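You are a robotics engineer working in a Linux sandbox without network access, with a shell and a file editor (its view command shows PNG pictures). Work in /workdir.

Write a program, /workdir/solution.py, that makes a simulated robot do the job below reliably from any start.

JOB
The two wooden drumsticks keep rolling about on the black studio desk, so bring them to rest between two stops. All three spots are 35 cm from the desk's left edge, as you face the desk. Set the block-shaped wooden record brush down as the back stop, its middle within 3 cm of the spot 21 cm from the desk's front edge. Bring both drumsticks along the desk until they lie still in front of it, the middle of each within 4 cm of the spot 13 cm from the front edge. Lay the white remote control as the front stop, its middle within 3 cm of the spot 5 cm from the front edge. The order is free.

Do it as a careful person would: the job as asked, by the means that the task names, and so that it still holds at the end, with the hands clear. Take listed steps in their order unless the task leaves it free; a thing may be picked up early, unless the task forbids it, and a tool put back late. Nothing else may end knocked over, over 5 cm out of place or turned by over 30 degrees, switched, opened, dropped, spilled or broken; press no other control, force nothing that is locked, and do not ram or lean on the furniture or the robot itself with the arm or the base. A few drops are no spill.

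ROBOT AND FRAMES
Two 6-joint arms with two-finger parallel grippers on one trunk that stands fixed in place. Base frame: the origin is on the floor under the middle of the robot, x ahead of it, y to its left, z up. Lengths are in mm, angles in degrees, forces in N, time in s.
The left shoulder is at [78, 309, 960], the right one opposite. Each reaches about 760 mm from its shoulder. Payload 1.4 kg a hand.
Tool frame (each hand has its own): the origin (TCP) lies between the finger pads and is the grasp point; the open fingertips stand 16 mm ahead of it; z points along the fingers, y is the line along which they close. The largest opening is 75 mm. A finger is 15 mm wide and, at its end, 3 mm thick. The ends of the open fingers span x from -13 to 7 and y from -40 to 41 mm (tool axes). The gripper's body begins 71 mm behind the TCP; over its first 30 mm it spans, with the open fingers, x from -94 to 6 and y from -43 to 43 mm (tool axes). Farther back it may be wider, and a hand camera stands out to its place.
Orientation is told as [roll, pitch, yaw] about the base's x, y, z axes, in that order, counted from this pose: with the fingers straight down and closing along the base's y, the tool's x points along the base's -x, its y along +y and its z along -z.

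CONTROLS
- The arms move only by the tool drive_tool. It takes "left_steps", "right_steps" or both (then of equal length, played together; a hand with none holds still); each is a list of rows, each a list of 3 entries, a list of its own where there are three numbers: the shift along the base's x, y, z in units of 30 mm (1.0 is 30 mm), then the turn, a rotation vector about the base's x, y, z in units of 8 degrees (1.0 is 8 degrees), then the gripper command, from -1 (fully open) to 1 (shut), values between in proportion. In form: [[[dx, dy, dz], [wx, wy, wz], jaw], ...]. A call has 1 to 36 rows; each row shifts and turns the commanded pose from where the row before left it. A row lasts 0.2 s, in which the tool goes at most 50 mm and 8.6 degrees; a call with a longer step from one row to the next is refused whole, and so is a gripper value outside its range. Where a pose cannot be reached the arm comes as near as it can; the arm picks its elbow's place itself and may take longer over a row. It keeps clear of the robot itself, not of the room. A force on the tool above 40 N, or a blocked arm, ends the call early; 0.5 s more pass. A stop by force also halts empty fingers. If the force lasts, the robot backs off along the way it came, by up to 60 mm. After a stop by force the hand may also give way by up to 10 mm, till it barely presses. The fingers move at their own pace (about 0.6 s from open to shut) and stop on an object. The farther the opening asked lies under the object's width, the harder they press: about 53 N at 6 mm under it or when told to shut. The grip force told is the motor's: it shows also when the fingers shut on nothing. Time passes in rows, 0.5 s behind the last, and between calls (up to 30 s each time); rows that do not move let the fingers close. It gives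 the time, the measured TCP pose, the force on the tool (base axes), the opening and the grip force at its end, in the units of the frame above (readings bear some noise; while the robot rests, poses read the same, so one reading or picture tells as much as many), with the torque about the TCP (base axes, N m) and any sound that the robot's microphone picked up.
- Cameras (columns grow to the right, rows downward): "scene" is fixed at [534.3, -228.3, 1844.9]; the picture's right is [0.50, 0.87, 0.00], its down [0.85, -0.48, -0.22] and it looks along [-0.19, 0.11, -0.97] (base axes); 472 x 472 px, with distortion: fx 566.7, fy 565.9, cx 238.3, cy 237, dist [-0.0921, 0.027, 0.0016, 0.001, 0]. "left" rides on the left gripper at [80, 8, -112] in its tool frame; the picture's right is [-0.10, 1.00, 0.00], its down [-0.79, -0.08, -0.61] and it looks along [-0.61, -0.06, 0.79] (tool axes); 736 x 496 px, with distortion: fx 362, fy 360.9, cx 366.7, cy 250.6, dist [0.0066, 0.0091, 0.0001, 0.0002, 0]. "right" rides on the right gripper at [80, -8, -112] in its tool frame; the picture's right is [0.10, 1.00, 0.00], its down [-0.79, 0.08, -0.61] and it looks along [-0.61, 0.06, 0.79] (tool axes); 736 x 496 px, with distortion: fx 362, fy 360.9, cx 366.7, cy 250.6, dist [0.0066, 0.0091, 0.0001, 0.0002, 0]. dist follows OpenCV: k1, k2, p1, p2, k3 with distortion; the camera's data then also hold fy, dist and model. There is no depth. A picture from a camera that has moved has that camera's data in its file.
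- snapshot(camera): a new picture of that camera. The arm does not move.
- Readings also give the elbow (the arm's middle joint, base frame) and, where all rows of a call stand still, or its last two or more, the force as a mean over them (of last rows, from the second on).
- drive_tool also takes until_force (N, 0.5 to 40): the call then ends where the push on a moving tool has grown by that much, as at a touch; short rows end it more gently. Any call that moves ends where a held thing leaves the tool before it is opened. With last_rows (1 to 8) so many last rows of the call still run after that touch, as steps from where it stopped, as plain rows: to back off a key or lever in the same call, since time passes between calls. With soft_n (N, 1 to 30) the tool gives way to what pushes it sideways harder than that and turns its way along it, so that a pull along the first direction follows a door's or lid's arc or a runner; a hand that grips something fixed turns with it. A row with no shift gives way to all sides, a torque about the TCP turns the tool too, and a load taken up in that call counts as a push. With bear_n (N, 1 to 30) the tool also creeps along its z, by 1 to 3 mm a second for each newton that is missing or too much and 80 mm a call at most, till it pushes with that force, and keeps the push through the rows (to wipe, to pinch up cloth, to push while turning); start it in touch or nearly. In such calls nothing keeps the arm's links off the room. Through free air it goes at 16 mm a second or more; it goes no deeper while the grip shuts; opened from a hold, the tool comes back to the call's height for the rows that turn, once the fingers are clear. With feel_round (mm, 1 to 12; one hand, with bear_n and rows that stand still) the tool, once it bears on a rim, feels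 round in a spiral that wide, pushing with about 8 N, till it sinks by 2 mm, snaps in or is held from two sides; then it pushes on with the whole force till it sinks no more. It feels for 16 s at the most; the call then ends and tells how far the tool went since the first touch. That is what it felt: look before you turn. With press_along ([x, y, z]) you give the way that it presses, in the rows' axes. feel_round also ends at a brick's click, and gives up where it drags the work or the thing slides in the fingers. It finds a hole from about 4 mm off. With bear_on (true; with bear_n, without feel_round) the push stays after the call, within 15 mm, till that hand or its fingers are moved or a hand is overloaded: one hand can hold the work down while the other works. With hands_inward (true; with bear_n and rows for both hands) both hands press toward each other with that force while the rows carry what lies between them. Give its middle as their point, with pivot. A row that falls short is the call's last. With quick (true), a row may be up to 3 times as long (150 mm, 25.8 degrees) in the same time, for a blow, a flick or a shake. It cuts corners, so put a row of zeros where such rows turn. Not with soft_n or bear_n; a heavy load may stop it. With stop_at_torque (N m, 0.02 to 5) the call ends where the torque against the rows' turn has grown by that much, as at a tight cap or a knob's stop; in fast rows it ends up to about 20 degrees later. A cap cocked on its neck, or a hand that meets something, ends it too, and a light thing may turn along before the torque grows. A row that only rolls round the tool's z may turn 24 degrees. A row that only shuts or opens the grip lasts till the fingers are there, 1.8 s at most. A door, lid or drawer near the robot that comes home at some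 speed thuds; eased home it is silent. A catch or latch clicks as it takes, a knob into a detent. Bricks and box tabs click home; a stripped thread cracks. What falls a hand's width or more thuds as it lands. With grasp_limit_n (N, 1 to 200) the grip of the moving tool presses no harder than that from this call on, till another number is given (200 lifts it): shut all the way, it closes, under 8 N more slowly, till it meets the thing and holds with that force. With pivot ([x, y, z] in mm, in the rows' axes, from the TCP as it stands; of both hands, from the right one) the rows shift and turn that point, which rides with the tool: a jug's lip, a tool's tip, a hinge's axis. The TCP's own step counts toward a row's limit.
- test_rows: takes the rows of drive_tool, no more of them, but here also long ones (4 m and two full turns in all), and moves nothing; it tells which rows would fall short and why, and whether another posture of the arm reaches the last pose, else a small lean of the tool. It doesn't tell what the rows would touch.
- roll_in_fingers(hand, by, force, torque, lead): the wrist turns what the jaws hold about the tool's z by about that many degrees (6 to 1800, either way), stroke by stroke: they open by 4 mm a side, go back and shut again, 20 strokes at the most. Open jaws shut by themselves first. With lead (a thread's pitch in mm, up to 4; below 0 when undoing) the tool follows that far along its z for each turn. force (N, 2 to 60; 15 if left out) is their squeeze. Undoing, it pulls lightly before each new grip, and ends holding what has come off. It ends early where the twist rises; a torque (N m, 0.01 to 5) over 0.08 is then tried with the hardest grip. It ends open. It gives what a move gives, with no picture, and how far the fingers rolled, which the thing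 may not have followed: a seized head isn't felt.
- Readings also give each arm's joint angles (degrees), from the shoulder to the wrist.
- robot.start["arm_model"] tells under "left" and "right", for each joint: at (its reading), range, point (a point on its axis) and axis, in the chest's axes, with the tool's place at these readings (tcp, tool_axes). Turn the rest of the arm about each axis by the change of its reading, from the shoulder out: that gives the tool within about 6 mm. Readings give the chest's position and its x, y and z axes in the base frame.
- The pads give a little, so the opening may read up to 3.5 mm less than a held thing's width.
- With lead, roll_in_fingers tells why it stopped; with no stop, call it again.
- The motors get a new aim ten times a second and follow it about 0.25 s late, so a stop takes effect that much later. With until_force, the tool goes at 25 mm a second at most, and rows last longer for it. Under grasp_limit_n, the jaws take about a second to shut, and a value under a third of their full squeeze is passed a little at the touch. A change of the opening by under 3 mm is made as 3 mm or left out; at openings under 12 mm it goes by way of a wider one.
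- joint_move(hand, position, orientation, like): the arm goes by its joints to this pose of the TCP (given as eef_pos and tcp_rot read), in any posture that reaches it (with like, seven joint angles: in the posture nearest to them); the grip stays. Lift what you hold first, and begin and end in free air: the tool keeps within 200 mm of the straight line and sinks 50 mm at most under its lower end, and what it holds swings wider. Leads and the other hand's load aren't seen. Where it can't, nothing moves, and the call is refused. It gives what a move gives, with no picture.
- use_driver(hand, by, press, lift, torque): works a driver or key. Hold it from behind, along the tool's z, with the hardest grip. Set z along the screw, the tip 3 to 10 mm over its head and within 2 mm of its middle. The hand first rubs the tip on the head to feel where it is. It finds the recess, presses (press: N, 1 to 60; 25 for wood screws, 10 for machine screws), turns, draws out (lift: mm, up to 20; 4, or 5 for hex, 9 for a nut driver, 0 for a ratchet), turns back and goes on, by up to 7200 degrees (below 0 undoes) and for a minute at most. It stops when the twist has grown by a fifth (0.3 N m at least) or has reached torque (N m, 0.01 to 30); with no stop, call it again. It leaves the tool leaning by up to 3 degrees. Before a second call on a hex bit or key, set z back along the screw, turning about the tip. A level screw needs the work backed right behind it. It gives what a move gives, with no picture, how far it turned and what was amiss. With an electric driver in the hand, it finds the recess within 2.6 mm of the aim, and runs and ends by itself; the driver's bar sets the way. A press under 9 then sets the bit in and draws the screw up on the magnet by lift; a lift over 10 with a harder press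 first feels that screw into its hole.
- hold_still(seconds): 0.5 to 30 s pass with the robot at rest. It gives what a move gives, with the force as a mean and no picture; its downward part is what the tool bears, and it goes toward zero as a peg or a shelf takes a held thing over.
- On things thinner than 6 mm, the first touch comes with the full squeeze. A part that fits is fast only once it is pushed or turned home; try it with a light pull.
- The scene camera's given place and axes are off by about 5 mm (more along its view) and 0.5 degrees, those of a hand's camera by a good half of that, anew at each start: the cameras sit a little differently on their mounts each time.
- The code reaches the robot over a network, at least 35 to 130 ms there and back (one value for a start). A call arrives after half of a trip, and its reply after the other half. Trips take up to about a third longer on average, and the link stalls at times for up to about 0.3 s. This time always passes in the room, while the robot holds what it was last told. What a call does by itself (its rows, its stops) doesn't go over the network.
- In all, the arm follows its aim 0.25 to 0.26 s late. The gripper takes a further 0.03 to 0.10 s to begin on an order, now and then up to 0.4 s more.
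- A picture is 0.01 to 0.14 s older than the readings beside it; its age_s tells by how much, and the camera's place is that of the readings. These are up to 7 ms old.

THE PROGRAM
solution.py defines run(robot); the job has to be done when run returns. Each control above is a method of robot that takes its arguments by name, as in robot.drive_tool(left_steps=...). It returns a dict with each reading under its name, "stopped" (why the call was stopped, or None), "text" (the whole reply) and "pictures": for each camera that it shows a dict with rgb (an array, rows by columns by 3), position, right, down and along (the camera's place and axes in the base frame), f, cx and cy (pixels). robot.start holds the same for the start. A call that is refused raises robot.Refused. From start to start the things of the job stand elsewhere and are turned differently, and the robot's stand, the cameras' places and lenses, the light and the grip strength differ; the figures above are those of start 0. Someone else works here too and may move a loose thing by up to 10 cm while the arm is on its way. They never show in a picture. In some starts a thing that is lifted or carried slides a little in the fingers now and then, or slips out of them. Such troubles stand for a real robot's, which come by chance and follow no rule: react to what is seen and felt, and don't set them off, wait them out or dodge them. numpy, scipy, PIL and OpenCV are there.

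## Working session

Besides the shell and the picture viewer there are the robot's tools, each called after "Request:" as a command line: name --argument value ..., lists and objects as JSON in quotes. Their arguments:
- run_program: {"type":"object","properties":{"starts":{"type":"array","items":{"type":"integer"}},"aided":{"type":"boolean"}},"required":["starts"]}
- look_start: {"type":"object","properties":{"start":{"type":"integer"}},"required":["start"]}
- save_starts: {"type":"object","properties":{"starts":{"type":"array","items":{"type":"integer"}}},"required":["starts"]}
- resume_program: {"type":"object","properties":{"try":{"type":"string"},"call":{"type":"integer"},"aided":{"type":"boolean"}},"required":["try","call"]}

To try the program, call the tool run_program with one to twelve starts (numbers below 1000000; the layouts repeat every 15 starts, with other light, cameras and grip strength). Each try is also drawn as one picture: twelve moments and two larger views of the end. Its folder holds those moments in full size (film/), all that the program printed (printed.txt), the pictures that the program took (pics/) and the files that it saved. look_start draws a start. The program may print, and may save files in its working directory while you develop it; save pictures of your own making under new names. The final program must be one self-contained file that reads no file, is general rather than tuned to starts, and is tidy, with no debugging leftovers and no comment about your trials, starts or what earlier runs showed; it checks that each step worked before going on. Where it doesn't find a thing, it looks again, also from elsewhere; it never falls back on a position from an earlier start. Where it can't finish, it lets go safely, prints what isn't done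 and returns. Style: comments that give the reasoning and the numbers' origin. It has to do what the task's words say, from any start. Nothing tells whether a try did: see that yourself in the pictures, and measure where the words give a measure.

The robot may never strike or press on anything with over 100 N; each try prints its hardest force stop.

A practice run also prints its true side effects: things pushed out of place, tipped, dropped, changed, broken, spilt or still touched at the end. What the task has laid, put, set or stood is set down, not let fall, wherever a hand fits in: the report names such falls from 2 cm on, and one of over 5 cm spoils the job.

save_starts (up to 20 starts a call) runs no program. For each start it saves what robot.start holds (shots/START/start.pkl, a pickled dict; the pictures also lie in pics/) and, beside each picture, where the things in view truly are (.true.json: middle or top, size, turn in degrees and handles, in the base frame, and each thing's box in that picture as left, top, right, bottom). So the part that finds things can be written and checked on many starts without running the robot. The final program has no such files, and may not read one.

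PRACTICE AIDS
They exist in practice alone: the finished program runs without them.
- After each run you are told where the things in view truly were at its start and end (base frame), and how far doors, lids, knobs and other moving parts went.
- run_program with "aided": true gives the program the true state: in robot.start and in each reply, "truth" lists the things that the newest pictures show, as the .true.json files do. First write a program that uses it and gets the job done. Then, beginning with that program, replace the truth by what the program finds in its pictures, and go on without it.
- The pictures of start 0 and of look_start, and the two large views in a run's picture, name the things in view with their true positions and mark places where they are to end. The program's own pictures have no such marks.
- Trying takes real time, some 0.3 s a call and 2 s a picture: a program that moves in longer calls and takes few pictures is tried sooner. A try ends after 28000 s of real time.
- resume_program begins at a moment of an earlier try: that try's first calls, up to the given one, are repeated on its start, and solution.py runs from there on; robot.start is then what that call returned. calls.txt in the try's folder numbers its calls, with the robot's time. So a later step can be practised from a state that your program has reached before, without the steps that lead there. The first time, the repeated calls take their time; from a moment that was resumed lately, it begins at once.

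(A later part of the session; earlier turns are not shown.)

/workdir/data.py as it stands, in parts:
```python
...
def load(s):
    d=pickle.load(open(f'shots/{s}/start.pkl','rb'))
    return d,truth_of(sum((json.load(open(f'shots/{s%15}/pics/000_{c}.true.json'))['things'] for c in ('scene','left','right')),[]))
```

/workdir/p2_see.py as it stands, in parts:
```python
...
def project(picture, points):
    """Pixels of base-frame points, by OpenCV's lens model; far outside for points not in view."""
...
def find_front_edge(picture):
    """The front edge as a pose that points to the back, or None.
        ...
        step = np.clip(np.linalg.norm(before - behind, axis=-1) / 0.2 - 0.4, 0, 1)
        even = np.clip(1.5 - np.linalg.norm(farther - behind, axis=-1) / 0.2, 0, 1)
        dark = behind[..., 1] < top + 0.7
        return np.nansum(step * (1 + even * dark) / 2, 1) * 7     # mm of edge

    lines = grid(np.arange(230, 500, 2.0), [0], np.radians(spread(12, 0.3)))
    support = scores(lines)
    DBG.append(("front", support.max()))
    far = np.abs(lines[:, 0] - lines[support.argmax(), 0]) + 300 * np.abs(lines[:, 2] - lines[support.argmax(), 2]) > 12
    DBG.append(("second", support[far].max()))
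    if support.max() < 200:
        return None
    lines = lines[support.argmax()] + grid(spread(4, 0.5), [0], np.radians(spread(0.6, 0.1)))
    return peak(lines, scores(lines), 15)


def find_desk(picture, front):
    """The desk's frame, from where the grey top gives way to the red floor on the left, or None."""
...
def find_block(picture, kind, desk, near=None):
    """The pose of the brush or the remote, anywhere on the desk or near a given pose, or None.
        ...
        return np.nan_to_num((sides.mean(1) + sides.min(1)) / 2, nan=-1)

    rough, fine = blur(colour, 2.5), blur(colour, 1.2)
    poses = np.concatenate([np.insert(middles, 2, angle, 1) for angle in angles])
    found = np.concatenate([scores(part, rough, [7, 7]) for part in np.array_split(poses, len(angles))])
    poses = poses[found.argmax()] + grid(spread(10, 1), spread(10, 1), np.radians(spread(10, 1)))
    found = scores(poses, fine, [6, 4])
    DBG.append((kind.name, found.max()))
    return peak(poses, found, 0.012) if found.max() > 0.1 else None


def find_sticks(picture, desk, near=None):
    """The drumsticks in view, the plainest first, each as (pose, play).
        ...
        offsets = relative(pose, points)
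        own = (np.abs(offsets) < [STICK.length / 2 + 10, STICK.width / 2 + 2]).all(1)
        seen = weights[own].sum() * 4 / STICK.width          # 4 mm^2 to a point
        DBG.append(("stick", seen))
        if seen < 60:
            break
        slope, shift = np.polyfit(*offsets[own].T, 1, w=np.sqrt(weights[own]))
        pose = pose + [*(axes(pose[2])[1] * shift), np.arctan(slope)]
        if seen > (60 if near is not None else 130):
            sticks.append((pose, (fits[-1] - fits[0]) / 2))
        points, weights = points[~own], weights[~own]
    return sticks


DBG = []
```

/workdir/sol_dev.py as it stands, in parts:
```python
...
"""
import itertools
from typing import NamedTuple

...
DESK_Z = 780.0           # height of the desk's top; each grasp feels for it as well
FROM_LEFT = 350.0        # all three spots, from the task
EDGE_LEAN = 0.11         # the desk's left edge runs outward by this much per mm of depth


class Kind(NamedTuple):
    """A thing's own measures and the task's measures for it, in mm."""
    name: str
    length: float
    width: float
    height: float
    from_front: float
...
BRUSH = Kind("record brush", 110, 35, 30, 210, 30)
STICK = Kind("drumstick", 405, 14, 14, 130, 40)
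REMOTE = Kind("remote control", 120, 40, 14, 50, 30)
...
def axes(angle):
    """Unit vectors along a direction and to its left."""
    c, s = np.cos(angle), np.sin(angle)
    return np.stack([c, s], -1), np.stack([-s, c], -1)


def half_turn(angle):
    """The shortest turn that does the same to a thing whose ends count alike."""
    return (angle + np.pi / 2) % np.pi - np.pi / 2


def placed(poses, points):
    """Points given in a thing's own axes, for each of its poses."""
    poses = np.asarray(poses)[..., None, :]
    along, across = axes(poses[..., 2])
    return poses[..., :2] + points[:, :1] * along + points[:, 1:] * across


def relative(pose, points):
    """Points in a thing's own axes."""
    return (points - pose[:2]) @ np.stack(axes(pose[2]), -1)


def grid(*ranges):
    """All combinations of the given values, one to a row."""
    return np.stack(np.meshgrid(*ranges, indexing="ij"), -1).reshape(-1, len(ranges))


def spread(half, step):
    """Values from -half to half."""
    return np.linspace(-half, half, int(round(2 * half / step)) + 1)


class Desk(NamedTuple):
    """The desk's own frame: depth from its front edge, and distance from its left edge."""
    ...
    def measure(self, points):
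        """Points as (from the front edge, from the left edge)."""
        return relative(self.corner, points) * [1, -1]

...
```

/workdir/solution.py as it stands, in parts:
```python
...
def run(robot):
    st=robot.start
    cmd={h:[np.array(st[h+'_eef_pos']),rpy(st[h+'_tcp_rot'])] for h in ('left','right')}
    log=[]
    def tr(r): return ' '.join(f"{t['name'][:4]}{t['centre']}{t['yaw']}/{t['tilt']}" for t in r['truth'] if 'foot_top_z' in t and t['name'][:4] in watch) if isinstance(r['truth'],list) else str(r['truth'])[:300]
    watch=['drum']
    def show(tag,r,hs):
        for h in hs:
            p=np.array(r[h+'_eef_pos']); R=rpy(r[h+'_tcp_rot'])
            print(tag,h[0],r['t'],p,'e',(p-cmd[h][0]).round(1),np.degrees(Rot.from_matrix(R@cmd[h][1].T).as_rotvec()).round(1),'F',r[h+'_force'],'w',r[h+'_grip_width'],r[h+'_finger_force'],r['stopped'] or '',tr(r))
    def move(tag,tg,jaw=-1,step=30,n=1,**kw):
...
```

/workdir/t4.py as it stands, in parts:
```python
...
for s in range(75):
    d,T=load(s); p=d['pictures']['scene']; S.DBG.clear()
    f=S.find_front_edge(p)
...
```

```bash
cd /workdir
cat > p3_plan.py <<'E'


# ---------------------------------------------------------------- planning

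class Thing(NamedTuple):
    kind: Kind
    pose: np.ndarray

    def outline(self):
        """Points about 5 mm apart round the thing, in its own axes."""
        length, width = self.kind.length / 2, self.kind.width / 2
        return np.concatenate([grid(spread(length, 5), [-width, width]),
                               grid([-length, length], spread(width, 5))])

    def distance(self, points):
        """How far points lie outside the thing; below zero inside it."""
        beyond = np.abs(relative(self.pose, points)) - [self.kind.length / 2, self.kind.width / 2]
        return np.linalg.norm(np.maximum(beyond, 0), axis=-1) + np.minimum(beyond.max(-1), 0)


def tool_rotation(roll_pitch_yaw):
    """The tool's axes for an orientation as the readings tell it."""
    fingers_down = Rotation.from_euler("y", 180, degrees=True)
    return Rotation.from_euler("xyz", roll_pitch_yaw, degrees=True) * fingers_down


def unit(vectors):
    return vectors / np.linalg.norm(vectors, axis=-1, keepdims=True)


class Grasp(NamedTuple):
    """How a hand takes a thing by its long sides.  As arrays, the fields stand for many grasps."""
    side: float     # LEFT or RIGHT
    flip: float     # 0 or -180 degrees: at which end of the thing the hand's camera is
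    tilt: float     # degrees about the closing line: more reach, and the pads still lie flat
    shift: float    # mm from the thing's middle, along it

    def tool(self, pose, back=0.0):
        """The TCP's place and axes: fingertips on the desk, or drawn back to that height."""
        yaw = np.degrees(pose[2]) + self.flip
        rotation = tool_rotation(np.stack([0 * yaw, self.tilt, yaw], -1))
        x, z = rotation.apply([1, 0, 0]), rotation.apply([0, 0, 1])
        # The fingertips stand 16 mm ahead of the TCP and span -13 to 7 mm along its x.
        height = DESK_Z - 16 * z[..., 2:] + np.maximum(13 * x[..., 2:], -7 * x[..., 2:])
        middle = pose[:2] + np.multiply.outer(self.shift, axes(pose[2])[0])
        return np.concatenate([middle, height], -1) + back * z / z[..., 2:], rotation

    def held(self, position, rotation):
        """The pose of the thing that a tool at this place holds."""
        closing = rotation.apply([0, 1, 0])
        angle = np.arctan2(-closing[0], closing[1]) - np.radians(self.flip)
        angle = (angle + np.pi / 2) % (2 * np.pi) - np.pi / 2
        return np.array([*(position[:2] - self.shift * axes(angle)[0]), angle])

    def strain(self, pose, back=0.0):
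        """How near the arm is to its limits there: 0 at ease, 1 at the last safe pose.

        The lengths are those of robot.start["arm_model"]: upper arm 264, forearm 252, and 74 on
        to where the last two axes cross.  The limits leave room for the corrections on the way.
        """
        position, rotation = self.tool(pose, back)
        x, z = rotation.apply([1, 0, 0]), rotation.apply([0, 0, 1])
        crossing = position - 166.5 * z - 44 * x - [60, 0, 960]
        crossing[..., 1] -= 300 * self.side
        outward = unit(crossing * [1, 1, 0])
        normal = np.cross([0, 0, 1], outward)
        link = unit(z - normal * np.sum(z * normal, -1, keepdims=True))
        wrist = crossing - 74 * link - 20 * outward
        reach = np.linalg.norm(wrist, axis=-1)
        forearm = np.arcsin(wrist[..., 2] / reach) - np.arccos(
            np.clip((252 ** 2 + reach ** 2 - 264 ** 2) / (2 * 252 * reach), -1, 1))
        bend = np.degrees(forearm - np.arctan2(link[..., 2], np.sum(link * outward, -1)))
        roll = np.degrees(np.arccos(np.sum(x * np.cross(normal, link), -1).clip(-1, 1)))
        # The arm ends at 516 mm of reach, 102 degrees of bend and 118 degrees of roll.
        return np.maximum.reduce([(reach - 420) / 82, (bend - 75) / 23, (roll - 85) / 25, 0 * reach])


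class Move(NamedTuple):
    thing: Thing
    others: list
    grasp: Grasp
    way: list       # poses, from where the thing is to where it is to be
    over: float     # the height of what it has to be carried over


def finger_room(desk, thing, shift, others):
    """How far each finger may stand off the thing's left and right side: half the gap there."""
    signs = np.array([1, -1])
    sides = placed(thing.pose, grid([shift], signs * thing.kind.width / 2))
    # A fingertip that goes down in front of the desk could catch on its edge as it closes.
    room = np.clip(desk.measure(sides)[:, 0] - 3, 5, FINGER_ROOM)
    for other in others:
        along, across = relative(thing.pose, placed(other.pose, other.outline())).T
        beside = np.outer(signs, across[np.abs(along - shift) < 20])
        gaps = np.min(beside, 1, where=beside > 0, initial=np.inf) - thing.kind.width / 2
        # A finger is 3 mm thick at its tip and grows by a quarter of a mm for each mm above it.
        room = np.minimum(room, (gaps - 3 - other.kind.height / 4) / 2)
    return np.maximum(room, -1.5)       # at the least, the tip goes between two that touch


def span(kind, start, end):
    """How far the thing's ends go, at most, between two poses."""
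    return np.linalg.norm(end[:2] - start[:2]) + abs(end[2] - start[2]) * kind.length / 2


def ways(desk, start, goal):
    """Ways to the goal: lengthways, across to the goal's depth and lengthways again; or straight."""
    depth = desk.measure(goal[:2])[0]
    rightward = -axes(desk.corner[2])[1]
    for pull in (0, 50, -50, 100, -100, 150, 225, 300):
        pulled = start + [*(pull * rightward), 0]
        yield [start, pulled, desk.pose(depth, desk.measure(pulled[:2])[1]), goal]
    yield [start, goal]


def plan_move(desk, thing, others, goal, failed):
    """The easiest move of a thing to a goal, or None.  Grasps that have failed count as harder."""
    kind, outline = thing.kind, thing.outline()
    if min(other.distance(placed(goal, outline)).min() for other in others) < MARGIN:
        return None

    # The tilts end where the gripper's body or its camera would come down to the brush's height.
    shifts = spread(100, 50) if kind is STICK else spread(20, 10)
    table = grid([LEFT, RIGHT], [0, -180], np.arange(-32, 25.0, 4), shifts)
    grasps = Grasp(*table.T)
    room = np.array([[finger_room(desk, Thing(kind, pose), shift, others).min()
                      for pose in (thing.pose, goal)] for shift in shifts])
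    room = room[np.searchsorted(shifts, grasps.shift)]
    effort = ((grasps.tilt / 20) ** 2 + 1.5 * np.abs(grasps.shift) / shifts.max()
              + np.maximum(7 - room, 0).sum(1) / 2 + np.where(room[:, 1] < 3, np.inf, 0))
    for grasp in failed:
        effort += 1.5 * (np.abs(table - grasp) <= [0, 0, 8, 0]).all(1)
    at_ends = np.maximum.reduce([grasps.strain(pose, back)
                                 for pose in (thing.pose, goal) for back in (0, HOVER)])
    if at_ends.min() > 1:
        return None

    best, best_cost = None, np.inf
    for way in ways(desk, thing.pose, goal):
        legs = list(zip(way, way[1:]))
        poses = np.concatenate([np.linspace(a, b, int(span(kind, a, b) / 8) + 2) for a, b in legs])
        over, tight = 0.0, 0.0
        for other in others:
            gaps = other.distance(placed(poses, outline)).min(1)
            # A thing that starts close to another may leave it, but not come closer.
            if gaps.min() < min(MARGIN, gaps[0] - 1):
                over = max(over, other.kind.height)
            tight = max(tight, min(2 * MARGIN, gaps[0]) - gaps.min())
        if over and kind is STICK:
            continue
        strain = np.maximum.reduce([at_ends] + [grasps.strain(pose, over) for pose in way])
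        costs = np.where(strain > 1, np.inf, effort + 3 * strain ** 2)
        costs += over / 4 + min(tight, MARGIN) / 4 + sum(span(kind, a, b) for a, b in legs) / 200
        if kind is STICK and len(legs) == 1:
            costs += 1          # a stick that arrives lengthways has no reason to roll on
        if costs.min() < best_cost:
            best, best_cost = Move(thing, others, Grasp(*table[costs.argmin()]), way, over), costs.min()
    return best


def spot(desk, kind, behind=0.0):
    """Where a thing is to lie, or that much behind it."""
    return desk.pose(kind.from_front - NEARER + behind, FROM_LEFT)


def lies_at(thing, goal):
    along, across = np.abs(relative(goal, thing.pose[:2]))
    turn = abs(np.degrees(half_turn(thing.pose[2] - goal[2])))
    if thing.kind is STICK:     # closely across, since the other stick has to pass it
        return along < 15 and across < 7 and turn < 2.5
    return np.hypot(along, across) < 11 and turn < 7


def open_goals(desk, things):
    """What is left to do, in the order back stop, sticks, front stop: {index: goal}."""
    goals = {i: spot(desk, thing.kind) for i, thing in enumerate(things)}
    sticks = [i for i, thing in enumerate(things) if thing.kind is STICK]
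    if len(sticks) == 2 and all(np.linalg.norm(things[i].pose[:2] - goals[i][:2]) < 26
                                and abs(half_turn(things[i].pose[2] - goals[i][2])) < 0.1
                                for i in sticks):
        for i in sticks:
            del goals[i]
    else:
        # The stick farther back gets the back place, unless one already lies in the other's.
        places = [spot(desk, STICK, STICK_SPACING / 2), spot(desk, STICK, -STICK_SPACING / 2)]
        goals.update(max((list(zip(sticks, order)) for order in (places, places[::-1])),
                         key=lambda pairs: sum(lies_at(things[i], goal) for i, goal in pairs)))
    return goals


def choose_move(desk, things, first, failed):
    """The next move and, if it only clears the way, the kind of thing that it is for; or None."""
    goals = open_goals(desk, things)
    todo = [i for i, goal in goals.items() if not lies_at(things[i], goal)]

    def plan(scene, i, goal):
        return plan_move(desk, scene[i], scene[:i] + scene[i + 1:], goal, failed[scene[i].kind])

    # Things are put aside only on the stretch of desk which the job uses anyway.
    left_end = FROM_LEFT - STICK.length / 2
    asides = [(i, desk.pose(depth, from_left)) for i, thing in enumerate(things)
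              for depth, from_left in grid(np.linspace(REMOTE.from_front, BRUSH.from_front, 6) - NEARER,
                                           np.arange(left_end + thing.kind.length / 2, 720, 30))]
    asides.sort(key=lambda aside: span(things[aside[0]].kind, things[aside[0]].pose, aside[1]))

    for i in sorted(todo, key=lambda i: things[i].kind is not first):
        move = plan(things, i, goals[i])
        if move:
            return move, None
        # Another thing is in the way, or no one arm reaches both ends: look for one move, of
        # this thing or another, after which it can be done.
        for j, pose in [(j, goal) for j, goal in goals.items() if j != i] + asides:
            after = things[:j] + [Thing(things[j].kind, pose)] + things[j + 1:]
            move = plan(after, i, goals[i]) and plan(things, j, pose)
            if move:
                return move, things[i].kind
    return None
E
python3 - <<'E'
s=open('/workdir/p1_head.py').read()
s=s.replace('''EDGE_LEAN = 0.11         # the desk's left edge runs outward by this much per mm of depth
''','''EDGE_LEAN = 0.11         # the desk's left edge runs outward by this much per mm of depth
NEARER = 5.0             # the back spot is at the end of the arms' reach, so aim this much short
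STICK_SPACING = 34.0     # leaves 20 mm between the sticks, for a finger to open in
MARGIN = 8.0             # the least gap that is planned between two things
FINGER_ROOM = 12.0       # how far an open finger stands off a thing where nothing is beside it
HOVER = 55.0             # fingertips over the desk on arrival: the brush's height and the arm's sag
GRIP_FORCE = 22.0        # many times the weight of any of the things
LEFT, RIGHT = 1, -1
''').replace("import itertools\n","from collections import defaultdict\n")
open('/workdir/p1_head.py','w').write(s)
E
cat p1_head.py p2_see.py p3_plan.py > sol_dev.py
cat > t_plan.py <<'E'
import sys,time; from data import *; import sol_dev as S, kin
from collections import defaultdict
np.set_printoptions(precision=0,suppress=True,linewidth=200)
def P(t): return np.array([t[0],t[1],np.radians(t[2])])
def show(p): return f"({p[0]:.0f},{p[1]:.0f},{np.degrees(p[2]):.0f})"
def sim(desk,things,verbose=True,d=None):
    first=None; n=0
    while True:
        things=[things[0]]+sorted(things[1:3],key=lambda t:-t.pose[0])+[things[3]]
        g=S.open_goals(desk,things)
        if all(S.lies_at(things[i],q) for i,q in g.items()): return n
        t0=time.time(); r=S.choose_move(desk,things,first,defaultdict(list))
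        if r is None or n>12: return -1
        m,first=r; n+=1
        if verbose:
            A=kin.Arm(d,'left' if m.grasp.side>0 else 'right'); Q=[]
            for pose in (m.way[0],m.way[-1]):
                for back in (0,55):
                    p,R=m.grasp.tool(pose,back); q,e=A.ik(p,R.as_matrix()); Q.append([q[3],q[4],abs(q[6]),e])
            Q=np.array(Q)
            print('  ',m.thing.kind.name[:6],np.array(m.grasp),'>'.join(show(p) for p in m.way),m.over,'aside' if first else '',f'{time.time()-t0:.1f}s','j4min',Q[:,0].min().round(),Q[:,1:].max(0))
        things=[S.Thing(t.kind,m.way[-1]) if t is m.thing else t for t in things]
if __name__=='__main__':
  for s in range(15):
    d,T=load(s); desk=S.Desk(np.array([351,296+T['dy'],0.]))
    things=[S.Thing(S.BRUSH,P(T['brush']))]+[S.Thing(S.STICK,P(t)) for t in T['sticks']]+[S.Thing(S.REMOTE,P(T['remote']))]
    print(s); print('  =>',sim(desk,things,True,d))
E
python3 t_plan.py
```

```text
0
   record [ -1.   0. -32. -20.] (530,21,90)>(556,-54,90) 0.0  0.2s j4min 42.0 [67. 71.  0.]
   drumst [ -1.   0. -20.   0.] (430,-293,90)>(430,-293,90)>(493,-293,90)>(493,-54,90) 0.0  0.3s j4min 63.0 [59. 95.  0.]
   remote [   1. -180.    0.    0.] (414,173,110)>(396,88,90) 0.0 aside 0.5s j4min 84.0 [58. 53.  0.]
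   drumst [ -1.   0. -16.   0.] (385,-293,90)>(385,-293,90)>(459,-293,90)>(459,-54,90) 0.0  0.3s j4min 72.0 [56. 92.  0.]
   remote [   1. -180.  -20.    0.] (396,88,90)>(396,88,90)>(396,88,90)>(396,-54,90) 0.0  0.2s j4min 74.0 [49. 61.  0.]
  => 5
1
   record [ -1.   0. -32. -20.] (525,18,90)>(556,-54,90) 0.0  0.2s j4min 42.0 [67. 71.  0.]
   drumst [ -1.   0. -20.   0.] (430,-293,90)>(430,-293,90)>(493,-293,90)>(493,-54,90) 0.0  0.3s j4min 63.0 [59. 95.  0.]
   drumst [ -1.   0. -16.   0.] (394,-249,91)>(394,-249,91)>(459,-249,90)>(459,-54,90) 0.0  0.2s j4min 72.0 [56. 85.  0.]
   remote [   1. -180.  -20.    0.] (386,208,110)>(396,-54,90) 0.0  0.2s j4min 74.0 [49. 58.  0.]
  => 4
2
   record [ -1.   0. -32. -20.] (461,79,90)>(556,-54,90) 0.0  0.2s j4min 42.0 [67. 71.  0.]
   drumst [ -1.   0. -20.   0.] (462,-237,94)>(462,-237,94)>(493,-237,90)>(493,-54,90) 0.0  0.2s j4min 63.0 [59. 90.  0.]
   drumst [ -1.   0. -16.   0.] (385,-293,90)>(385,-293,90)>(459,-293,90)>(459,-54,90) 0.0  0.2s j4min 72.0 [56. 92.  0.]
   remote [   1. -180.  -20.    0.] (410,226,110)>(410,226,110)>(396,226,90)>(396,-54,90) 0.0  0.2s j4min 74.0 [49. 62.  0.]
  => 4
3
   record [ -1.   0. -32. -20.] (521,6,90)>(556,-54,90) 0.0  0.2s j4min 42.0 [67. 71.  0.]
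   drumst [ -1.   0. -20.   0.] (424,-277,88)>(424,-277,88)>(493,-277,90)>(493,-54,90) 0.0  0.3s j4min 63.0 [59. 90.  0.]
   drumst [ -1.   0. -16.   0.] (385,-293,90)>(385,-293,90)>(459,-293,90)>(459,-54,90) 0.0  0.3s j4min 72.0 [56. 92.  0.]
   remote [   1. -180.  -20.    0.] (398,191,110)>(396,-54,90) 0.0  0.2s j4min 74.0 [49. 55.  0.]
  => 4
4
   record [  -1. -180.   20.    0.] (493,-56,90)>(556,-54,90) 0.0  0.3s j4min 45.0 [ 68. 110.   0.]
   drumst [ -1.   0. -20.   0.] (430,-293,90)>(430,-293,90)>(493,-293,90)>(493,-54,90) 0.0  0.2s j4min 62.0 [59. 95.  0.]
   drumst [ -1.   0. -16.   0.] (385,-293,90)>(385,-243,90)>(459,-243,90)>(459,-54,90) 0.0  0.2s j4min 72.0 [56. 92.  0.]
   remote [   1. -180.  -20.    0.] (400,101,110)>(396,-54,90) 0.0  0.2s j4min 74.0 [49. 45.  0.]
  => 4
5
   record [  -1. -180.   24.  -20.] (558,-7,90)>(556,-54,90) 0.0  0.2s j4min 43.0 [ 66. 110.   0.]
   drumst [ -1.   0. -20.   0.] (430,-293,90)>(430,-293,90)>(493,-293,90)>(493,-54,90) 0.0  0.2s j4min 62.0 [59. 95.  0.]
   drumst [ -1.   0. -16.   0.] (385,-293,90)>(385,-293,90)>(459,-293,90)>(459,-54,90) 0.0  0.2s j4min 72.0 [56. 92.  0.]
   remote [   1. -180.  -20.    0.] (381,110,110)>(396,-54,90) 0.0  0.2s j4min 74.0 [49. 45.  0.]
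  => 4
6
   record [   1. -180.  -24.    0.] (541,71,90)>(524,34,90) 0.0 aside 0.4s j4min 43.0 [68. 68.  0.]
   record [ -1.   0. -32. -20.] (524,34,90)>(556,-54,90) 0.0  0.2s j4min 42.0 [67. 71.  0.]
   drumst [ -1.   0. -20.   0.] (440,-222,82)>(440,-222,82)>(493,-222,90)>(493,-54,90) 0.0  0.2s j4min 63.0 [59. 75.  0.]
   drumst [ -1.   0. -16.   0.] (385,-293,90)>(385,-293,90)>(459,-293,90)>(459,-54,90) 0.0  0.2s j4min 72.0 [56. 92.  0.]
   remote [   1. -180.  -20.    0.] (384,149,110)>(396,-54,90) 0.0  0.2s j4min 74.0 [49. 48.  0.]
  => 5
7
   record [ 1.  0. 20. 10.] (555,25,90)>(524,44,90) 0.0 aside 0.6s j4min 42.0 [ 69. 110.   0.]
   record [ -1.   0. -32. -20.] (524,44,90)>(556,-104,90) 0.0  0.2s j4min 42.0 [68. 78.  0.]
   drumst [ -1.   0. -16.   0.] (465,-325,88)>(465,-325,88)>(493,-325,90)>(493,-104,90) 0.0  0.2s j4min 67.0 [60. 94.  0.]
   drumst [-1.  0. -8.  0.] (381,-292,91)>(381,-292,91)>(459,-292,90)>(459,-104,90) 0.0  0.2s j4min 74.0 [59. 87.  0.]
   remote [   1. -180.  -24.    0.] (384,159,110)>(396,-104,90) 0.0  0.2s j4min 64.0 [48. 51.  0.]
  => 5
8
   record [  -1. -180.   20.    0.] (494,-72,90)>(556,-54,90) 0.0  0.4s j4min 44.0 [ 68. 108.   0.]
   drumst [ -1.   0. -20.   0.] (430,-293,90)>(430,-293,90)>(493,-293,90)>(493,-54,90) 0.0  0.4s j4min 63.0 [59. 95.  0.]
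   drumst [ -1.   0. -16.   0.] (385,-293,90)>(385,-293,90)>(459,-293,90)>(459,-54,90) 0.0  0.2s j4min 72.0 [56. 92.  0.]
   remote [   1. -180.  -20.    0.] (388,96,110)>(396,-54,90) 0.0  0.2s j4min 74.0 [49. 45.  0.]
  => 4
9
   record [  -1. -180.   20.    0.] (500,-79,90)>(556,-54,90) 0.0  0.2s j4min 45.0 [ 68. 108.   0.]
   drumst [ -1.   0. -20.   0.] (440,-275,94)>(440,-275,94)>(493,-275,90)>(493,-54,90) 0.0  0.2s j4min 63.0 [59. 96.  0.]
   drumst [ -1.   0. -16.   0.] (385,-293,90)>(385,-293,90)>(459,-293,90)>(459,-54,90) 0.0  0.2s j4min 72.0 [56. 92.  0.]
   remote [   1. -180.  -20.    0.] (392,220,110)>(396,-54,90) 0.0  0.2s j4min 74.0 [49. 60.  0.]
  => 4
10
   record [ -1.   0. -28.   0.] (373,-40,90)>(556,-104,90) 0.0  0.2s j4min 42.0 [70. 74.  0.]
   drumst [ -1.   0. -12.   0.] (430,-343,90)>(430,-343,90)>(493,-343,90)>(493,-104,90) 0.0  0.2s j4min 64.0 [63. 97.  0.]
   remote [   1. -180.   -8.    0.] (417,120,110)>(396,38,90) 0.0 aside 0.4s j4min 81.0 [55. 50.  0.]
   drumst [-1.  0. -8.  0.] (383,-336,85)>(383,-336,85)>(459,-336,90)>(459,-104,90) 0.0  0.2s j4min 74.0 [59. 89.  0.]
   remote [ -1.   0. -16.   0.] (396,38,90)>(396,38,90)>(396,38,90)>(396,-104,90) 0.0  0.2s j4min 72.0 [53. 61.  0.]
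  => 5
11
   record [   1. -180.  -20.    0.] (513,72,90)>(492,64,90) 0.0 aside 0.3s j4min 56.0 [63. 66.  0.]
   record [ -1.   0. -32. -20.] (492,64,90)>(556,-54,90) 0.0  0.2s j4min 42.0 [67. 71.  0.]
   drumst [ -1.   0. -20.   0.] (430,-293,90)>(430,-293,90)>(493,-293,90)>(493,-54,90) 0.0  0.2s j4min 63.0 [59. 95.  0.]
   drumst [ -1.   0.  -8. -50.] (366,-239,93)>(366,-239,93)>(459,-239,90)>(459,-54,90) 0.0  0.2s j4min 74.0 [59. 89.  0.]
   remote [   1. -180.  -20.    0.] (378,178,110)>(396,-54,90) 0.0  0.2s j4min 74.0 [49. 52.  0.]
  => 5
12
   record [  -1. -180.   20.    0.] (532,-41,90)>(556,-104,90) 0.0  0.2s j4min 50.0 [ 67. 110.   0.]
   drumst [ -1.   0. -16.   0.] (446,-315,83)>(446,-315,83)>(493,-315,90)>(493,-104,90) 0.0  0.2s j4min 67.0 [60. 88.  0.]
   drumst [-1.  0. -4.  0.] (385,-343,90)>(385,-343,90)>(459,-343,90)>(459,-104,90) 0.0  0.2s j4min 70.0 [63. 93.  0.]
   remote [   1. -180.  -24.    0.] (389,139,110)>(396,-104,90) 0.0  0.2s j4min 64.0 [48. 48.  0.]
  => 4
13
   record [ -1.   0. -32. -20.] (473,67,90)>(556,-54,90) 0.0  0.2s j4min 42.0 [67. 72.  0.]
   drumst [ -1.   0. -20.   0.] (439,-253,98)>(439,-253,98)>(493,-253,90)>(493,-54,90) 0.0  0.2s j4min 63.0 [59. 97.  0.]
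   drumst [ -1.   0. -16.   0.] (385,-293,90)>(385,-293,90)>(459,-293,90)>(459,-54,90) 0.0  0.2s j4min 73.0 [56. 92.  0.]
   remote [   1. -180.  -20.    0.] (379,146,110)>(396,-54,90) 0.0  0.2s j4min 74.0 [49. 47.  0.]
  => 4
14
   record [  -1. -180.   20.    0.] (473,-85,90)>(556,-54,90) 0.0  0.2s j4min 45.0 [ 68. 108.   0.]
   drumst [ -1.   0. -20.   0.] (430,-292,90)>(430,-292,90)>(493,-292,90)>(493,-54,90) 0.0  0.2s j4min 63.0 [59. 95.  0.]
   remote [   1. -180.    0.    0.] (410,183,110)>(396,88,90) 0.0 aside 0.4s j4min 84.0 [58. 53.  0.]
   drumst [ -1.   0. -16.   0.] (384,-257,89)>(384,-257,89)>(459,-257,90)>(459,-54,90) 0.0  0.2s j4min 72.0 [56. 85.  0.]
   remote [   1. -180.  -20.    0.] (396,88,90)>(396,88,90)>(396,88,90)>(396,-54,90) 0.0  0.3s j4min 74.0 [49. 61.  0.]
  => 5
```

```bash
cd /workdir && cat > p4_act.py <<'E'


# ---------------------------------------------------------------- acting

class Mishap(Exception):
    """A step did not work.  The hand lets go, and the desk is looked at again."""


class Arm:
    """One arm.  Its joints are soft, so it is steered by its readings rather than by its aim."""

    def __init__(self, robot, side):
        self.robot, self.name = robot, "left" if side == LEFT else "right"
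        # Beside the shoulder, where the arm hides no part of the desk from the scene camera.
        place, yaw = ([165, 360, 1000], 30) if side == LEFT else ([165, -400, 1000], -45)
        self.parking = np.array(place, float), tool_rotation([0, 0, yaw])
        self.read(robot.start)
        self.aim = self.position, self.rotation
        self.opening = self.width

    def read(self, reply):
        self.position = np.array(reply[self.name + "_eef_pos"])
        self.rotation = tool_rotation(reply[self.name + "_tcp_rot"])
        self.width = reply[self.name + "_grip_width"]

    def drive(self, position, rotation, step=30):
        """Take the aim there in a straight line, that many mm a row."""
        shift = position - self.aim[0]
        turn = np.degrees((rotation * self.aim[1].inv()).as_rotvec())
        rows = max(np.linalg.norm(shift) / step, np.linalg.norm(turn) / min(8, step / 4))
        rows = int(np.clip(np.ceil(rows), 1, 36))
        row = [(shift / rows / 30).tolist(), (turn / rows / 8).tolist(),
               float(np.clip(1 - 2 * self.opening / 75, -1, 1))]
        reply = self.robot.drive_tool(**{self.name + "_steps": [row] * rows}, grasp_limit_n=GRIP_FORCE)
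        self.read(reply)
        if reply["stopped"]:
            self.aim = self.position, self.rotation
            raise Mishap(f"the {self.name} arm was stopped: {reply['stopped']}")
        self.aim = position, rotation

    def rise(self, height):
        self.drive(self.aim[0] + [0, 0, height], self.aim[1], step=5)

    def jaws(self, opening):
        self.opening = opening
        self.drive(*self.aim)

    def settle(self, position, rotation, level=False):
        """Shift and yaw the aim by what is missing, till the readings agree with that pose.

        With level, the aim keeps its height: the fingertips are on the desk.
        """
        for _ in range(7):
            missing = (position - self.position) * [1, 1, not level]
            yaw = (rotation * self.rotation.inv()).as_rotvec()[2]
            if np.linalg.norm(missing / [1.5, 2.5, 2.5]) < 1 and abs(yaw) < np.radians(0.5):
                return
            aim = self.aim[0] + missing
            # Friction and sag account for up to 20 mm; with more, something holds the arm back.
            if np.linalg.norm(aim - position) > 35:
                break
            self.drive(aim, Rotation.from_euler("z", yaw) * self.aim[1], step=10)
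        if np.linalg.norm(missing) > 8:
            raise Mishap(f"the {self.name} hand stays {np.linalg.norm(missing):.0f} mm off its aim")

    def touch_down(self):
        """From 5 mm over the desk, go down till it stops the hand; tell how far that was.

        The arm gives half a newton to the mm, so 12 mm of aim make a light touch.  What the hand
        has not followed is taken back, since pressing fingertips would drag it as they move.
        """
        before = self.position[2]
        self.rise(-12)
        sunk = before - self.position[2]
        self.rise(max(12 - sunk - 1.5, 0))
        return sunk

    def park(self):
        if np.linalg.norm(self.aim[0] - self.parking[0]) > 1:
            self.drive(*self.parking)

    def picture(self):
        """The hand camera's picture, with the fingers and the gripper's body marked as hidden."""
        picture = self.robot.snapshot(camera=self.name)["pictures"][self.name]
        hidden = np.zeros(picture["rgb"].shape[:2], np.uint8)
        finger = np.concatenate([grid([-15, 9], [-2, 5], [18]), grid([-60, 9], [-2, 27], [-72])])
        for sign in (1, -1):
            corners = (finger + [0, self.width / 2, 0]) * [1, sign, 1]
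            pixels = project(picture, self.position + self.rotation.apply(corners))
            cv2.fillConvexPoly(hidden, cv2.convexHull(pixels.astype(np.int32)), 1)
        hidden[int(project(picture, self.position + self.rotation.apply([9, 0, -68]))[1]):] = 1
        return {**picture, "hidden": hidden > 0}


def beside(pose, other):
    """What takes a stick's pose square onto another one's line: (x, y, turn)."""
    across = axes(other[2])[1]
    return np.array([*(across * ((other[:2] - pose[:2]) @ across)), half_turn(other[2] - pose[2])])


class Job:
    def __init__(self, robot):
        self.robot = robot
        self.arms = {side: Arm(robot, side) for side in (LEFT, RIGHT)}
        self.desk = None

    def scene(self):
        return self.robot.snapshot(camera="scene")["pictures"]["scene"]

    def views(self):
        """Pictures of the desk, each taken only if those before it were not enough."""
        for arm in self.arms.values():
            arm.park()
        yield self.scene()
        self.robot.hold_still(seconds=1)
        yield self.scene()
        for side, y in ((LEFT, 200), (LEFT, 50), (RIGHT, -100), (RIGHT, -300), (RIGHT, -500)):
            arm = self.arms[side]
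            arm.opening = 75
            arm.drive(np.array([420.0, y, 930]), tool_rotation([0, 0, 0]))
            picture = arm.picture()
            arm.park()
            yield picture

    def survey(self):
        """The things that can be found, in the order of the job: brush, sticks from the back, remote."""
        blocks, sticks = {BRUSH: None, REMOTE: None}, []
        for picture in self.views():
            if self.desk is None:
                front = find_front_edge(picture)
                self.desk = None if front is None else find_desk(picture, front)
                if self.desk is None:
                    continue
            for kind in blocks:
                if blocks[kind] is None:
                    blocks[kind] = find_block(picture, kind, self.desk)
            found = [pose for pose, play in find_sticks(picture, self.desk) if play < 10][:2]
            sticks = max(sticks, found, key=len)
            if len(sticks) == 2 and all(pose is not None for pose in blocks.values()):
                break
        sticks.sort(key=lambda pose: -self.desk.measure(pose[:2])[0])
        things = [(BRUSH, blocks[BRUSH]), *((STICK, pose) for pose in sticks), (REMOTE, blocks[REMOTE])]
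        return [Thing(kind, np.array([*pose[:2], pose[2] % np.pi]))
                for kind, pose in things if pose is not None]

    def look_closely(self, arm, move, offset):
        """Where the hand's own camera has the thing, less where the scene camera has it.

        That offset takes up the errors of the scene camera and of the arm's readings alike.
        """
        kind, expected = move.thing.kind, move.thing.pose + offset
        picture = arm.picture()
        if kind is STICK:
            # The ends are out of sight, and the sticks look alike: take the match that accounts
            # for all the lines in view.
            known = [expected] + [other.pose + offset for other in move.others if other.kind is STICK]
            under = np.array([*(expected[:2] + move.grasp.shift * axes(expected[2])[0]), expected[2]])
            lines = [pose for pose, _ in find_sticks(picture, self.desk, under)]

            def misfit(change):
                moved = [pose + [*change[:2], 0] for pose in known]
                return np.hypot(*change[:2]) / 2 + sum(
                    min(np.hypot(*beside(pose, line)[:2]) for pose in moved) for line in lines)

            change = min((beside(expected, line) for line in lines), key=misfit, default=None)
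        else:
            pose = find_block(picture, kind, self.desk, expected)
            change = None if pose is None else pose - expected
        # The cameras' errors come to 25 mm and 9 degrees at the most.
        if change is None or np.hypot(*(offset + change)[:2]) > 28 or abs((offset + change)[2]) > 0.2:
            raise Mishap(f"the {kind.name} is no longer where it was seen")
        return offset + change

    def take(self, arm, move):
        """Grip the thing where it lies, and return the offset from the scene camera to the arm."""
        (kind, pose), grasp = move.thing, move.grasp
        room = finger_room(self.desk, move.thing, grasp.shift, move.others)
        arm.opening = kind.width + room.sum()
        arm.drive(*grasp.tool(pose, HOVER))
        # The hand is a few degrees off its readings, so the closer look is the truer one.
        offset = self.look_closely(arm, move, np.zeros(3))
        arm.settle(*grasp.tool(pose + offset, kind.height + 9))
        offset = self.look_closely(arm, move, offset)

        between = pose + offset + [*(axes(pose[2])[1] * (room[0] - room[1]) / 2), 0]
        for back in (kind.height + 4, 5):
            arm.settle(*grasp.tool(between, back))
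        arm.touch_down()
        arm.jaws(0)
        self.check_grip(arm, kind)
        return offset

    @staticmethod
    def check_grip(arm, kind):
        # The pads give by up to 3.5 mm.
        if not -4.5 < arm.width - kind.width < 3.5:
            raise Mishap(f"the fingers stand {arm.width:.0f} mm apart, not on the {kind.name}")

    def watch(self, move, expected):
        """Check that nothing else has been moved, and tell where a held stick truly is."""
        picture = self.scene()
        for other in move.others:
            pose = None if other.kind is STICK else find_block(picture, other.kind, self.desk)
            if pose is not None and np.linalg.norm(pose[:2] - other.pose[:2]) > 20:
                raise Mishap(f"the {other.kind.name} has been moved")
        known = [other.pose for other in move.others if other.kind is STICK]
        seen = expected
        for pose, play in find_sticks(picture, self.desk):
            if any(span(STICK, np.zeros(3), beside(other, pose)) < 14 for other in known):
                continue
            change = beside(expected, pose)
            if move.thing.kind is not STICK or np.hypot(*change[:2]) > 20 or abs(change[2]) > 0.2:
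                raise Mishap("a drumstick has moved")
            seen = expected + change
            if play < 6:
                seen[:2] = pose[:2]
        return seen

    def bring(self, arm, move, offset):
        """Slide a stick along the desk, or carry a block just over it, and set it down."""
        kind, grasp = move.thing.kind, move.grasp
        stations = [move.way[0]]
        for start, end in zip(move.way, move.way[1:]):
            stations.extend(np.linspace(start, end, int(np.ceil(span(kind, start, end) / 90)) + 1)[1:])
        # The desk's height as this hand's readings have it.
        ground = arm.position[2] - grasp.tool(move.way[0])[0][2]

        def go(pose, lift):
            position, rotation = grasp.tool(pose + offset)
            arm.settle(position + [0, 0, ground + lift], rotation, level=kind is STICK)
            self.check_grip(arm, kind)

        if kind is STICK:
            arm.rise(3)         # less drag; friction in the joints keeps the stick on the desk
            for station in stations[1:] + stations[-1:]:
                held = grasp.held(arm.position, arm.rotation)
                offset = held - self.watch(move, held - offset)
                go(station, 0)
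        else:
            for station in stations:
                go(station, move.over + CARRY)
                self.watch(move, station)
            go(stations[-1], 5)
            arm.touch_down()

    def let_go(self, arm, move):
        """Open the fingers as far as there is room, and draw them straight back."""
        kind, grasp = move.thing.kind, move.grasp
        room = finger_room(self.desk, Thing(kind, move.way[-1]), grasp.shift, move.others)
        held = grasp.held(arm.position, arm.rotation)
        arm.jaws(kind.width + 2 * room.min())
        arm.settle(*grasp.tool(held, kind.height + 8))
        arm.drive(*grasp.tool(held, HOVER), step=15)

    def back_off(self, arm):
        """After a mishap: set down what is still held, open a little and go up."""
        if arm.opening == 0:
            if arm.width > 8:
                arm.drive(np.array([*arm.aim[0][:2], min(arm.aim[0][2], DESK_Z + 8)]), arm.aim[1], step=5)
            arm.jaws(arm.width + 14)
        arm.drive(arm.position + [0, 0, max(DESK_Z + 20 + HOVER - arm.position[2], 0)], arm.aim[1], step=8)

    def work(self):
        """Move things till all lie at their spots, or no move is left; return how they lie."""
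        failed, first = defaultdict(list), None
        for _ in range(MOST_MOVES):
            things = self.survey()
            choice = choose_move(self.desk, things, first, failed) if things else None
            if choice is None:
                # A stick may still be rolling: done is only what looks the same after a wait.
                self.robot.hold_still(seconds=3)
                again = self.survey()
                if len(again) == len(things) and all(
                        np.linalg.norm(a.pose[:2] - b.pose[:2]) < 4 for a, b in zip(things, again)):
                    return again
                continue
            move, first = choice
            arm = self.arms[move.grasp.side]
            try:
                self.bring(arm, move, self.take(arm, move))
                self.let_go(arm, move)
            except Mishap as mishap:
                print(f"Moving the {move.thing.kind.name}: {mishap}; looking again.")
                failed[move.thing.kind].append(move.grasp)
                self.back_off(arm)
        return self.survey()

    def report(self, things):
        for kind, number in ((BRUSH, 1), (STICK, 2), (REMOTE, 1)):
            poses = [thing.pose for thing in things if thing.kind is kind]
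            if len(poses) < number:
                print(f"Not done: {number - len(poses)} {kind.name} not found.")
            for pose in poses:
                off = np.linalg.norm(self.desk.measure(pose[:2]) - [kind.from_front, FROM_LEFT])
                verdict = "Done" if off <= kind.tolerance else "Not done"
                print(f"{verdict}: {kind.name} {off:.0f} mm from its spot.")


def run(robot):
    job = Job(robot)
    job.report(job.work())
E
python3 - <<'E'
s=open('/workdir/p1_head.py').read()
s=s.replace('''GRIP_FORCE =''','''CARRY = 12.0             # a block is carried no higher than it takes to clear the desk
MOST_MOVES = 20          # four are needed, and a few more where things block each other
GRIP_FORCE =''')
open('/workdir/p1_head.py','w').write(s)
s=open('/workdir/p2_see.py').read()
s=s.replace('''    far = np.abs(lines[:, 0] - lines[support.argmax(), 0]) + 300 * np.abs(lines[:, 2] - lines[support.argmax(), 2]) > 12
    DBG.append(("second", support[far].max()))
''','')
s=s.replace("if found.max() > 0.1 else None","if found.max() > (0.25 if near is None else 0.12) else None")
s=s.replace("if seen > (60 if near is not None else 130):","if seen > (60 if near is not None else 190):")
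s=s.replace("\n\nDBG = []\n","")
open('/workdir/p2_see.py','w').write(s)
s=open('/workdir/p3_plan.py').read()
s=s.replace("    if min(other.distance(placed(goal, outline)).min() for other in others) < MARGIN:","    if any(other.distance(placed(goal, outline)).min() < MARGIN for other in others):")
open('/workdir/p3_plan.py','w').write(s)
E
cat > dbg.py <<'E'


# ---- development logging (not part of the final program)
import pickle, time, traceback
_LOG = open("log.txt", "w") if __name__ != "sol_dev" else None
_DATA = []
class _D(list):
    def append(self, x):
        if _LOG: _w("    .", x[0], round(float(x[1]), 2))
        else: list.append(self, x)
DBG = _D()
np.set_printoptions(precision=1, suppress=True, linewidth=220)
def _w(*a): print(*a, file=_LOG, flush=True)
def _p(p):
    return None if p is None else f"({p[0]:.1f},{p[1]:.1f},{np.degrees(p[2]):.1f})"
_last = [""]
def _tr(r):
    t = r.get("truth")
    if not isinstance(t, list): return ""
    s = " ".join(f"{x['name'][:4]}{[round(v) for v in x['centre']]}{x['yaw'] % 180:.0f}" + (f"/t{x['tilt']}" if x.get("tilt") else "")
                 for x in t if x["name"] in ("drumstick", "velvet brush", "remote control"))
    return s
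class _R:
    def __init__(s, r): s.r = r; s.start = r.start; s.Refused = r.Refused; s.n = 0; s.pics = 0
    def __getattr__(s, k):
        def f(**a):
            s.n += 1
            r = getattr(s.r, k)(**a)
            if k == "snapshot":
                s.pics += 1
                _w(f"  #{s.n} snap{s.pics}", a["camera"], _tr(r))
            if r.get("stopped"): _w("  STOP", r["text"][:600])
            s.last = r
            return r
        return f
def _wrap(owner, name, show):
    f = getattr(owner, name) if isinstance(owner, type) else owner[name]
    def g(*a, **k):
        try:
            r = f(*a, **k)
        except Mishap as e:
            _w("  MISHAP in", name, e); raise
        show(r, *a, **k)
        return r
    if isinstance(owner, type): setattr(owner, name, g)
    else: owner[name] = g
_run = run
def run(robot):
    G = globals(); R = _R(robot)
    _wrap(Arm, "drive", lambda r, s, *a, **k: _w(f"  #{R.n} t{R.last['t']:.0f}", s.name[0], s.position, "lag", s.position - s.aim[0],
          np.degrees((s.rotation * s.aim[1].inv()).as_rotvec()), "w", s.width, "F", np.round(R.last[s.name + "_force"]).astype(int)))
    _wrap(Arm, "touch_down", lambda r, s: _w("  touch sunk", round(r, 1)))
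    _wrap(Arm, "picture", lambda r, s: _DATA.append(("hand", R.n, r)))
    _wrap(Job, "scene", lambda r, s: _DATA.append(("scene", R.n, r)))
    _wrap(Job, "survey", lambda r, s: _w("SURVEY", _p(s.desk.corner) if s.desk else None, *[t.kind.name[:4] + _p(t.pose) for t in r]))
    _wrap(Job, "look_closely", lambda r, s, arm, m, o: _w("  CLOSE", _p(r)))
    _wrap(Job, "watch", lambda r, s, m, e: _w("  WATCH", _p(e), "->", _p(r)))
    _wrap(G, "choose_move", lambda r, *a: _w("MOVE", r and (r[0].thing.kind.name, np.array(r[0].grasp), [_p(p) for p in r[0].way], r[0].over, r[1] and r[1].name)))
    for n in ("find_block", "find_sticks"):
        _wrap(G, n, lambda r, p, *a, n=n: _DATA.append((n, R.n, a, r)))
    t0 = time.time()
    try:
        _run(R)
    except Exception:
        traceback.print_exc(); _w(traceback.format_exc())
    _w("END calls", R.n, "pics", R.pics, "real", round(time.time() - t0))
    pickle.dump([tuple(tuple(x) if hasattr(x, "_fields") else [tuple(y) if hasattr(y, "_fields") else y for y in x] if isinstance(x, tuple) else x for x in d) for d in _DATA], open("data.pkl", "wb"))
E
cat > build.sh <<'E'
#!/bin/bash
cd /workdir
cat p1_head.py p2_see.py p3_plan.py p4_act.py dbg.py > sol_dev.py
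if [ "$1" = dbg ]; then cp sol_dev.py solution.py
else cat p1_head.py p2_see.py p3_plan.py p4_act.py | grep -v 'DBG\.append' > solution.py; fi
python3 -c "import ast;ast.parse(open('solution.py').read())"
E
chmod +x build.sh; ./build.sh dbg; python3 -c "import sol_dev"
```

```text
(no output)
```

Request:
run_program --starts '[101]' --aided true

```text
start 101: the program ran to its end; ended at 324 s after 233 calls; force stops 0; side effects: none; picture: runs/008_start101/film.png
truly, at the start (base frame, mm): velvet brush middle [513.0, 72.0, 795.0], turned -90.0 degrees; studio desk top [490.0, -520.0, 780.0], turned -90.0 degrees; drumstick middle [430.0, -293.0, 787.0], turned -90.0 degrees; drumstick middle [366.0, -239.0, 787.0], turned 93.0 degrees; remote control middle [378.0, 178.0, 787.0], turned -160.0 degrees; remote control brightness seven key middle [373.0, 191.0, 794.0], slid to -0.0 (shut 0.0, open 1.0); remote control brightness six key middle [384.0, 195.0, 794.0], slid to -0.0 (shut 0.0, open 1.0); remote control brightness eight key middle [362.0, 187.0, 794.0], slid to -0.0 (shut 0.0, open 1.0); music keyboard lowest g key middle [376.0, -251.0, 643.0], turned to -0.0 degrees (shut 0.0, open 4.0); music keyboard lowest f key middle [383.0, -226.0, 643.0], turned to -0.0 degrees (shut 0.0, open 4.0); music keyboard lowest a key middle [376.0, -274.0, 643.0], turned to -0.0 degrees (shut 0.0, open 4.0); music keyboard lowest e key middle [383.0, -205.0, 643.0], turned to -0.0 degrees (shut 0.0, open 4.0); music keyboard lowest f sharp key middle [415.0, -239.0, 649.0], turned to -0.0 degrees (shut 0.0, open 4.0); music keyboard lowest g sharp key middle [415.0, -263.0, 649.0], turned to -0.0 degrees (shut 0.0, open 4.0); music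 keyboard lowest d key middle [376.0, -180.0, 643.0], turned to -0.0 degrees (shut 0.0, open 4.0); music keyboard lowest d sharp key middle [415.0, -192.0, 649.0], turned to -0.0 degrees (shut 0.0, open 4.0)
truly, at the end (base frame, mm): velvet brush middle [397.0, -207.0, 795.0], turned -90.0 degrees; studio desk top [490.0, -520.0, 780.0], turned -90.0 degrees; drumstick middle [494.0, -45.0, 787.0], turned -90.0 degrees; drumstick middle [460.0, -49.0, 787.0], turned 90.0 degrees; remote control middle [390.0, -57.0, 787.0], turned 180.0 degrees; music keyboard low g key middle [376.0, -415.0, 643.0], turned to -0.0 degrees (shut 0.0, open 4.0); music keyboard low a key middle [376.0, -439.0, 643.0], turned to -0.0 degrees (shut 0.0, open 4.0); music keyboard low f key middle [383.0, -390.0, 643.0], turned to -0.0 degrees (shut 0.0, open 4.0); music keyboard low d key middle [376.0, -345.0, 643.0], turned to -0.0 degrees (shut 0.0, open 4.0); music keyboard low e key middle [383.0, -370.0, 643.0], turned to -0.0 degrees (shut 0.0, open 4.0); music keyboard low b key middle [383.0, -464.0, 643.0], turned to -0.0 degrees (shut 0.0, open 4.0); music keyboard middle c key middle [383.0, -484.0, 643.0], turned to -0.0 degrees (shut 0.0, open 4.0); remote control pink key middle [378.0, -97.0, 794.0], slid to -0.0 (shut 0.0, open 1.0); music keyboard low c key middle [383.0, -320.0, 643.0], turned to -0.0 degrees (shut 0.0, open 4.0); music keyboard middle d key middle [376.0, -509.0, 643.0], turned to -0.0 degrees (shut 0.0, open 4.0); music keyboard low f sharp key middle [415.0, -404.0, 649.0], turned to -0.0 degrees (shut 0.0, open 4.0)
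truly, parts that move: remote control brightness seven key slides from 0 (shut) to 1 (open) mm: -0 at the start, -0 to -0 on the way, -0 at the end; remote control brightness six key slides from 0 (shut) to 1 (open) mm: -0 at the start, -0 to -0 on the way, -0 at the end; remote control brightness eight key slides from 0 (shut) to 1 (open) mm: -0 at the start, -0 to -0 on the way, -0 at the end; music keyboard lowest g key turns from 0 (shut) to 4 (open) degrees: -0 at the start, -0 to -0 on the way, -0 at the end; music keyboard lowest f key turns from 0 (shut) to 4 (open) degrees: -0 at the start, -0 to -0 on the way, -0 at the end; music keyboard lowest a key turns from 0 (shut) to 4 (open) degrees: -0 at the start, -0 to -0 on the way, -0 at the end; music keyboard lowest e key turns from 0 (shut) to 4 (open) degrees: -0 at the start, -0 to -0 on the way, -0 at the end; music keyboard lowest f sharp key turns from 0 (shut) to 4 (open) degrees: -0 at the start, -0 to -0 on the way, -0 at the end
Moving the record brush: the record brush is no longer where it was seen; looking again.
Moving the drumstick: the drumstick is no longer where it was seen; looking again.
Moving the record brush: the record brush is no longer where it was seen; looking again.
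Not done: record brush 228 mm from its spot.
Done: drumstick 15 mm from its spot.
Done: drumstick 20 mm from its spot.
Done: remote control 14 mm from its spot.
```

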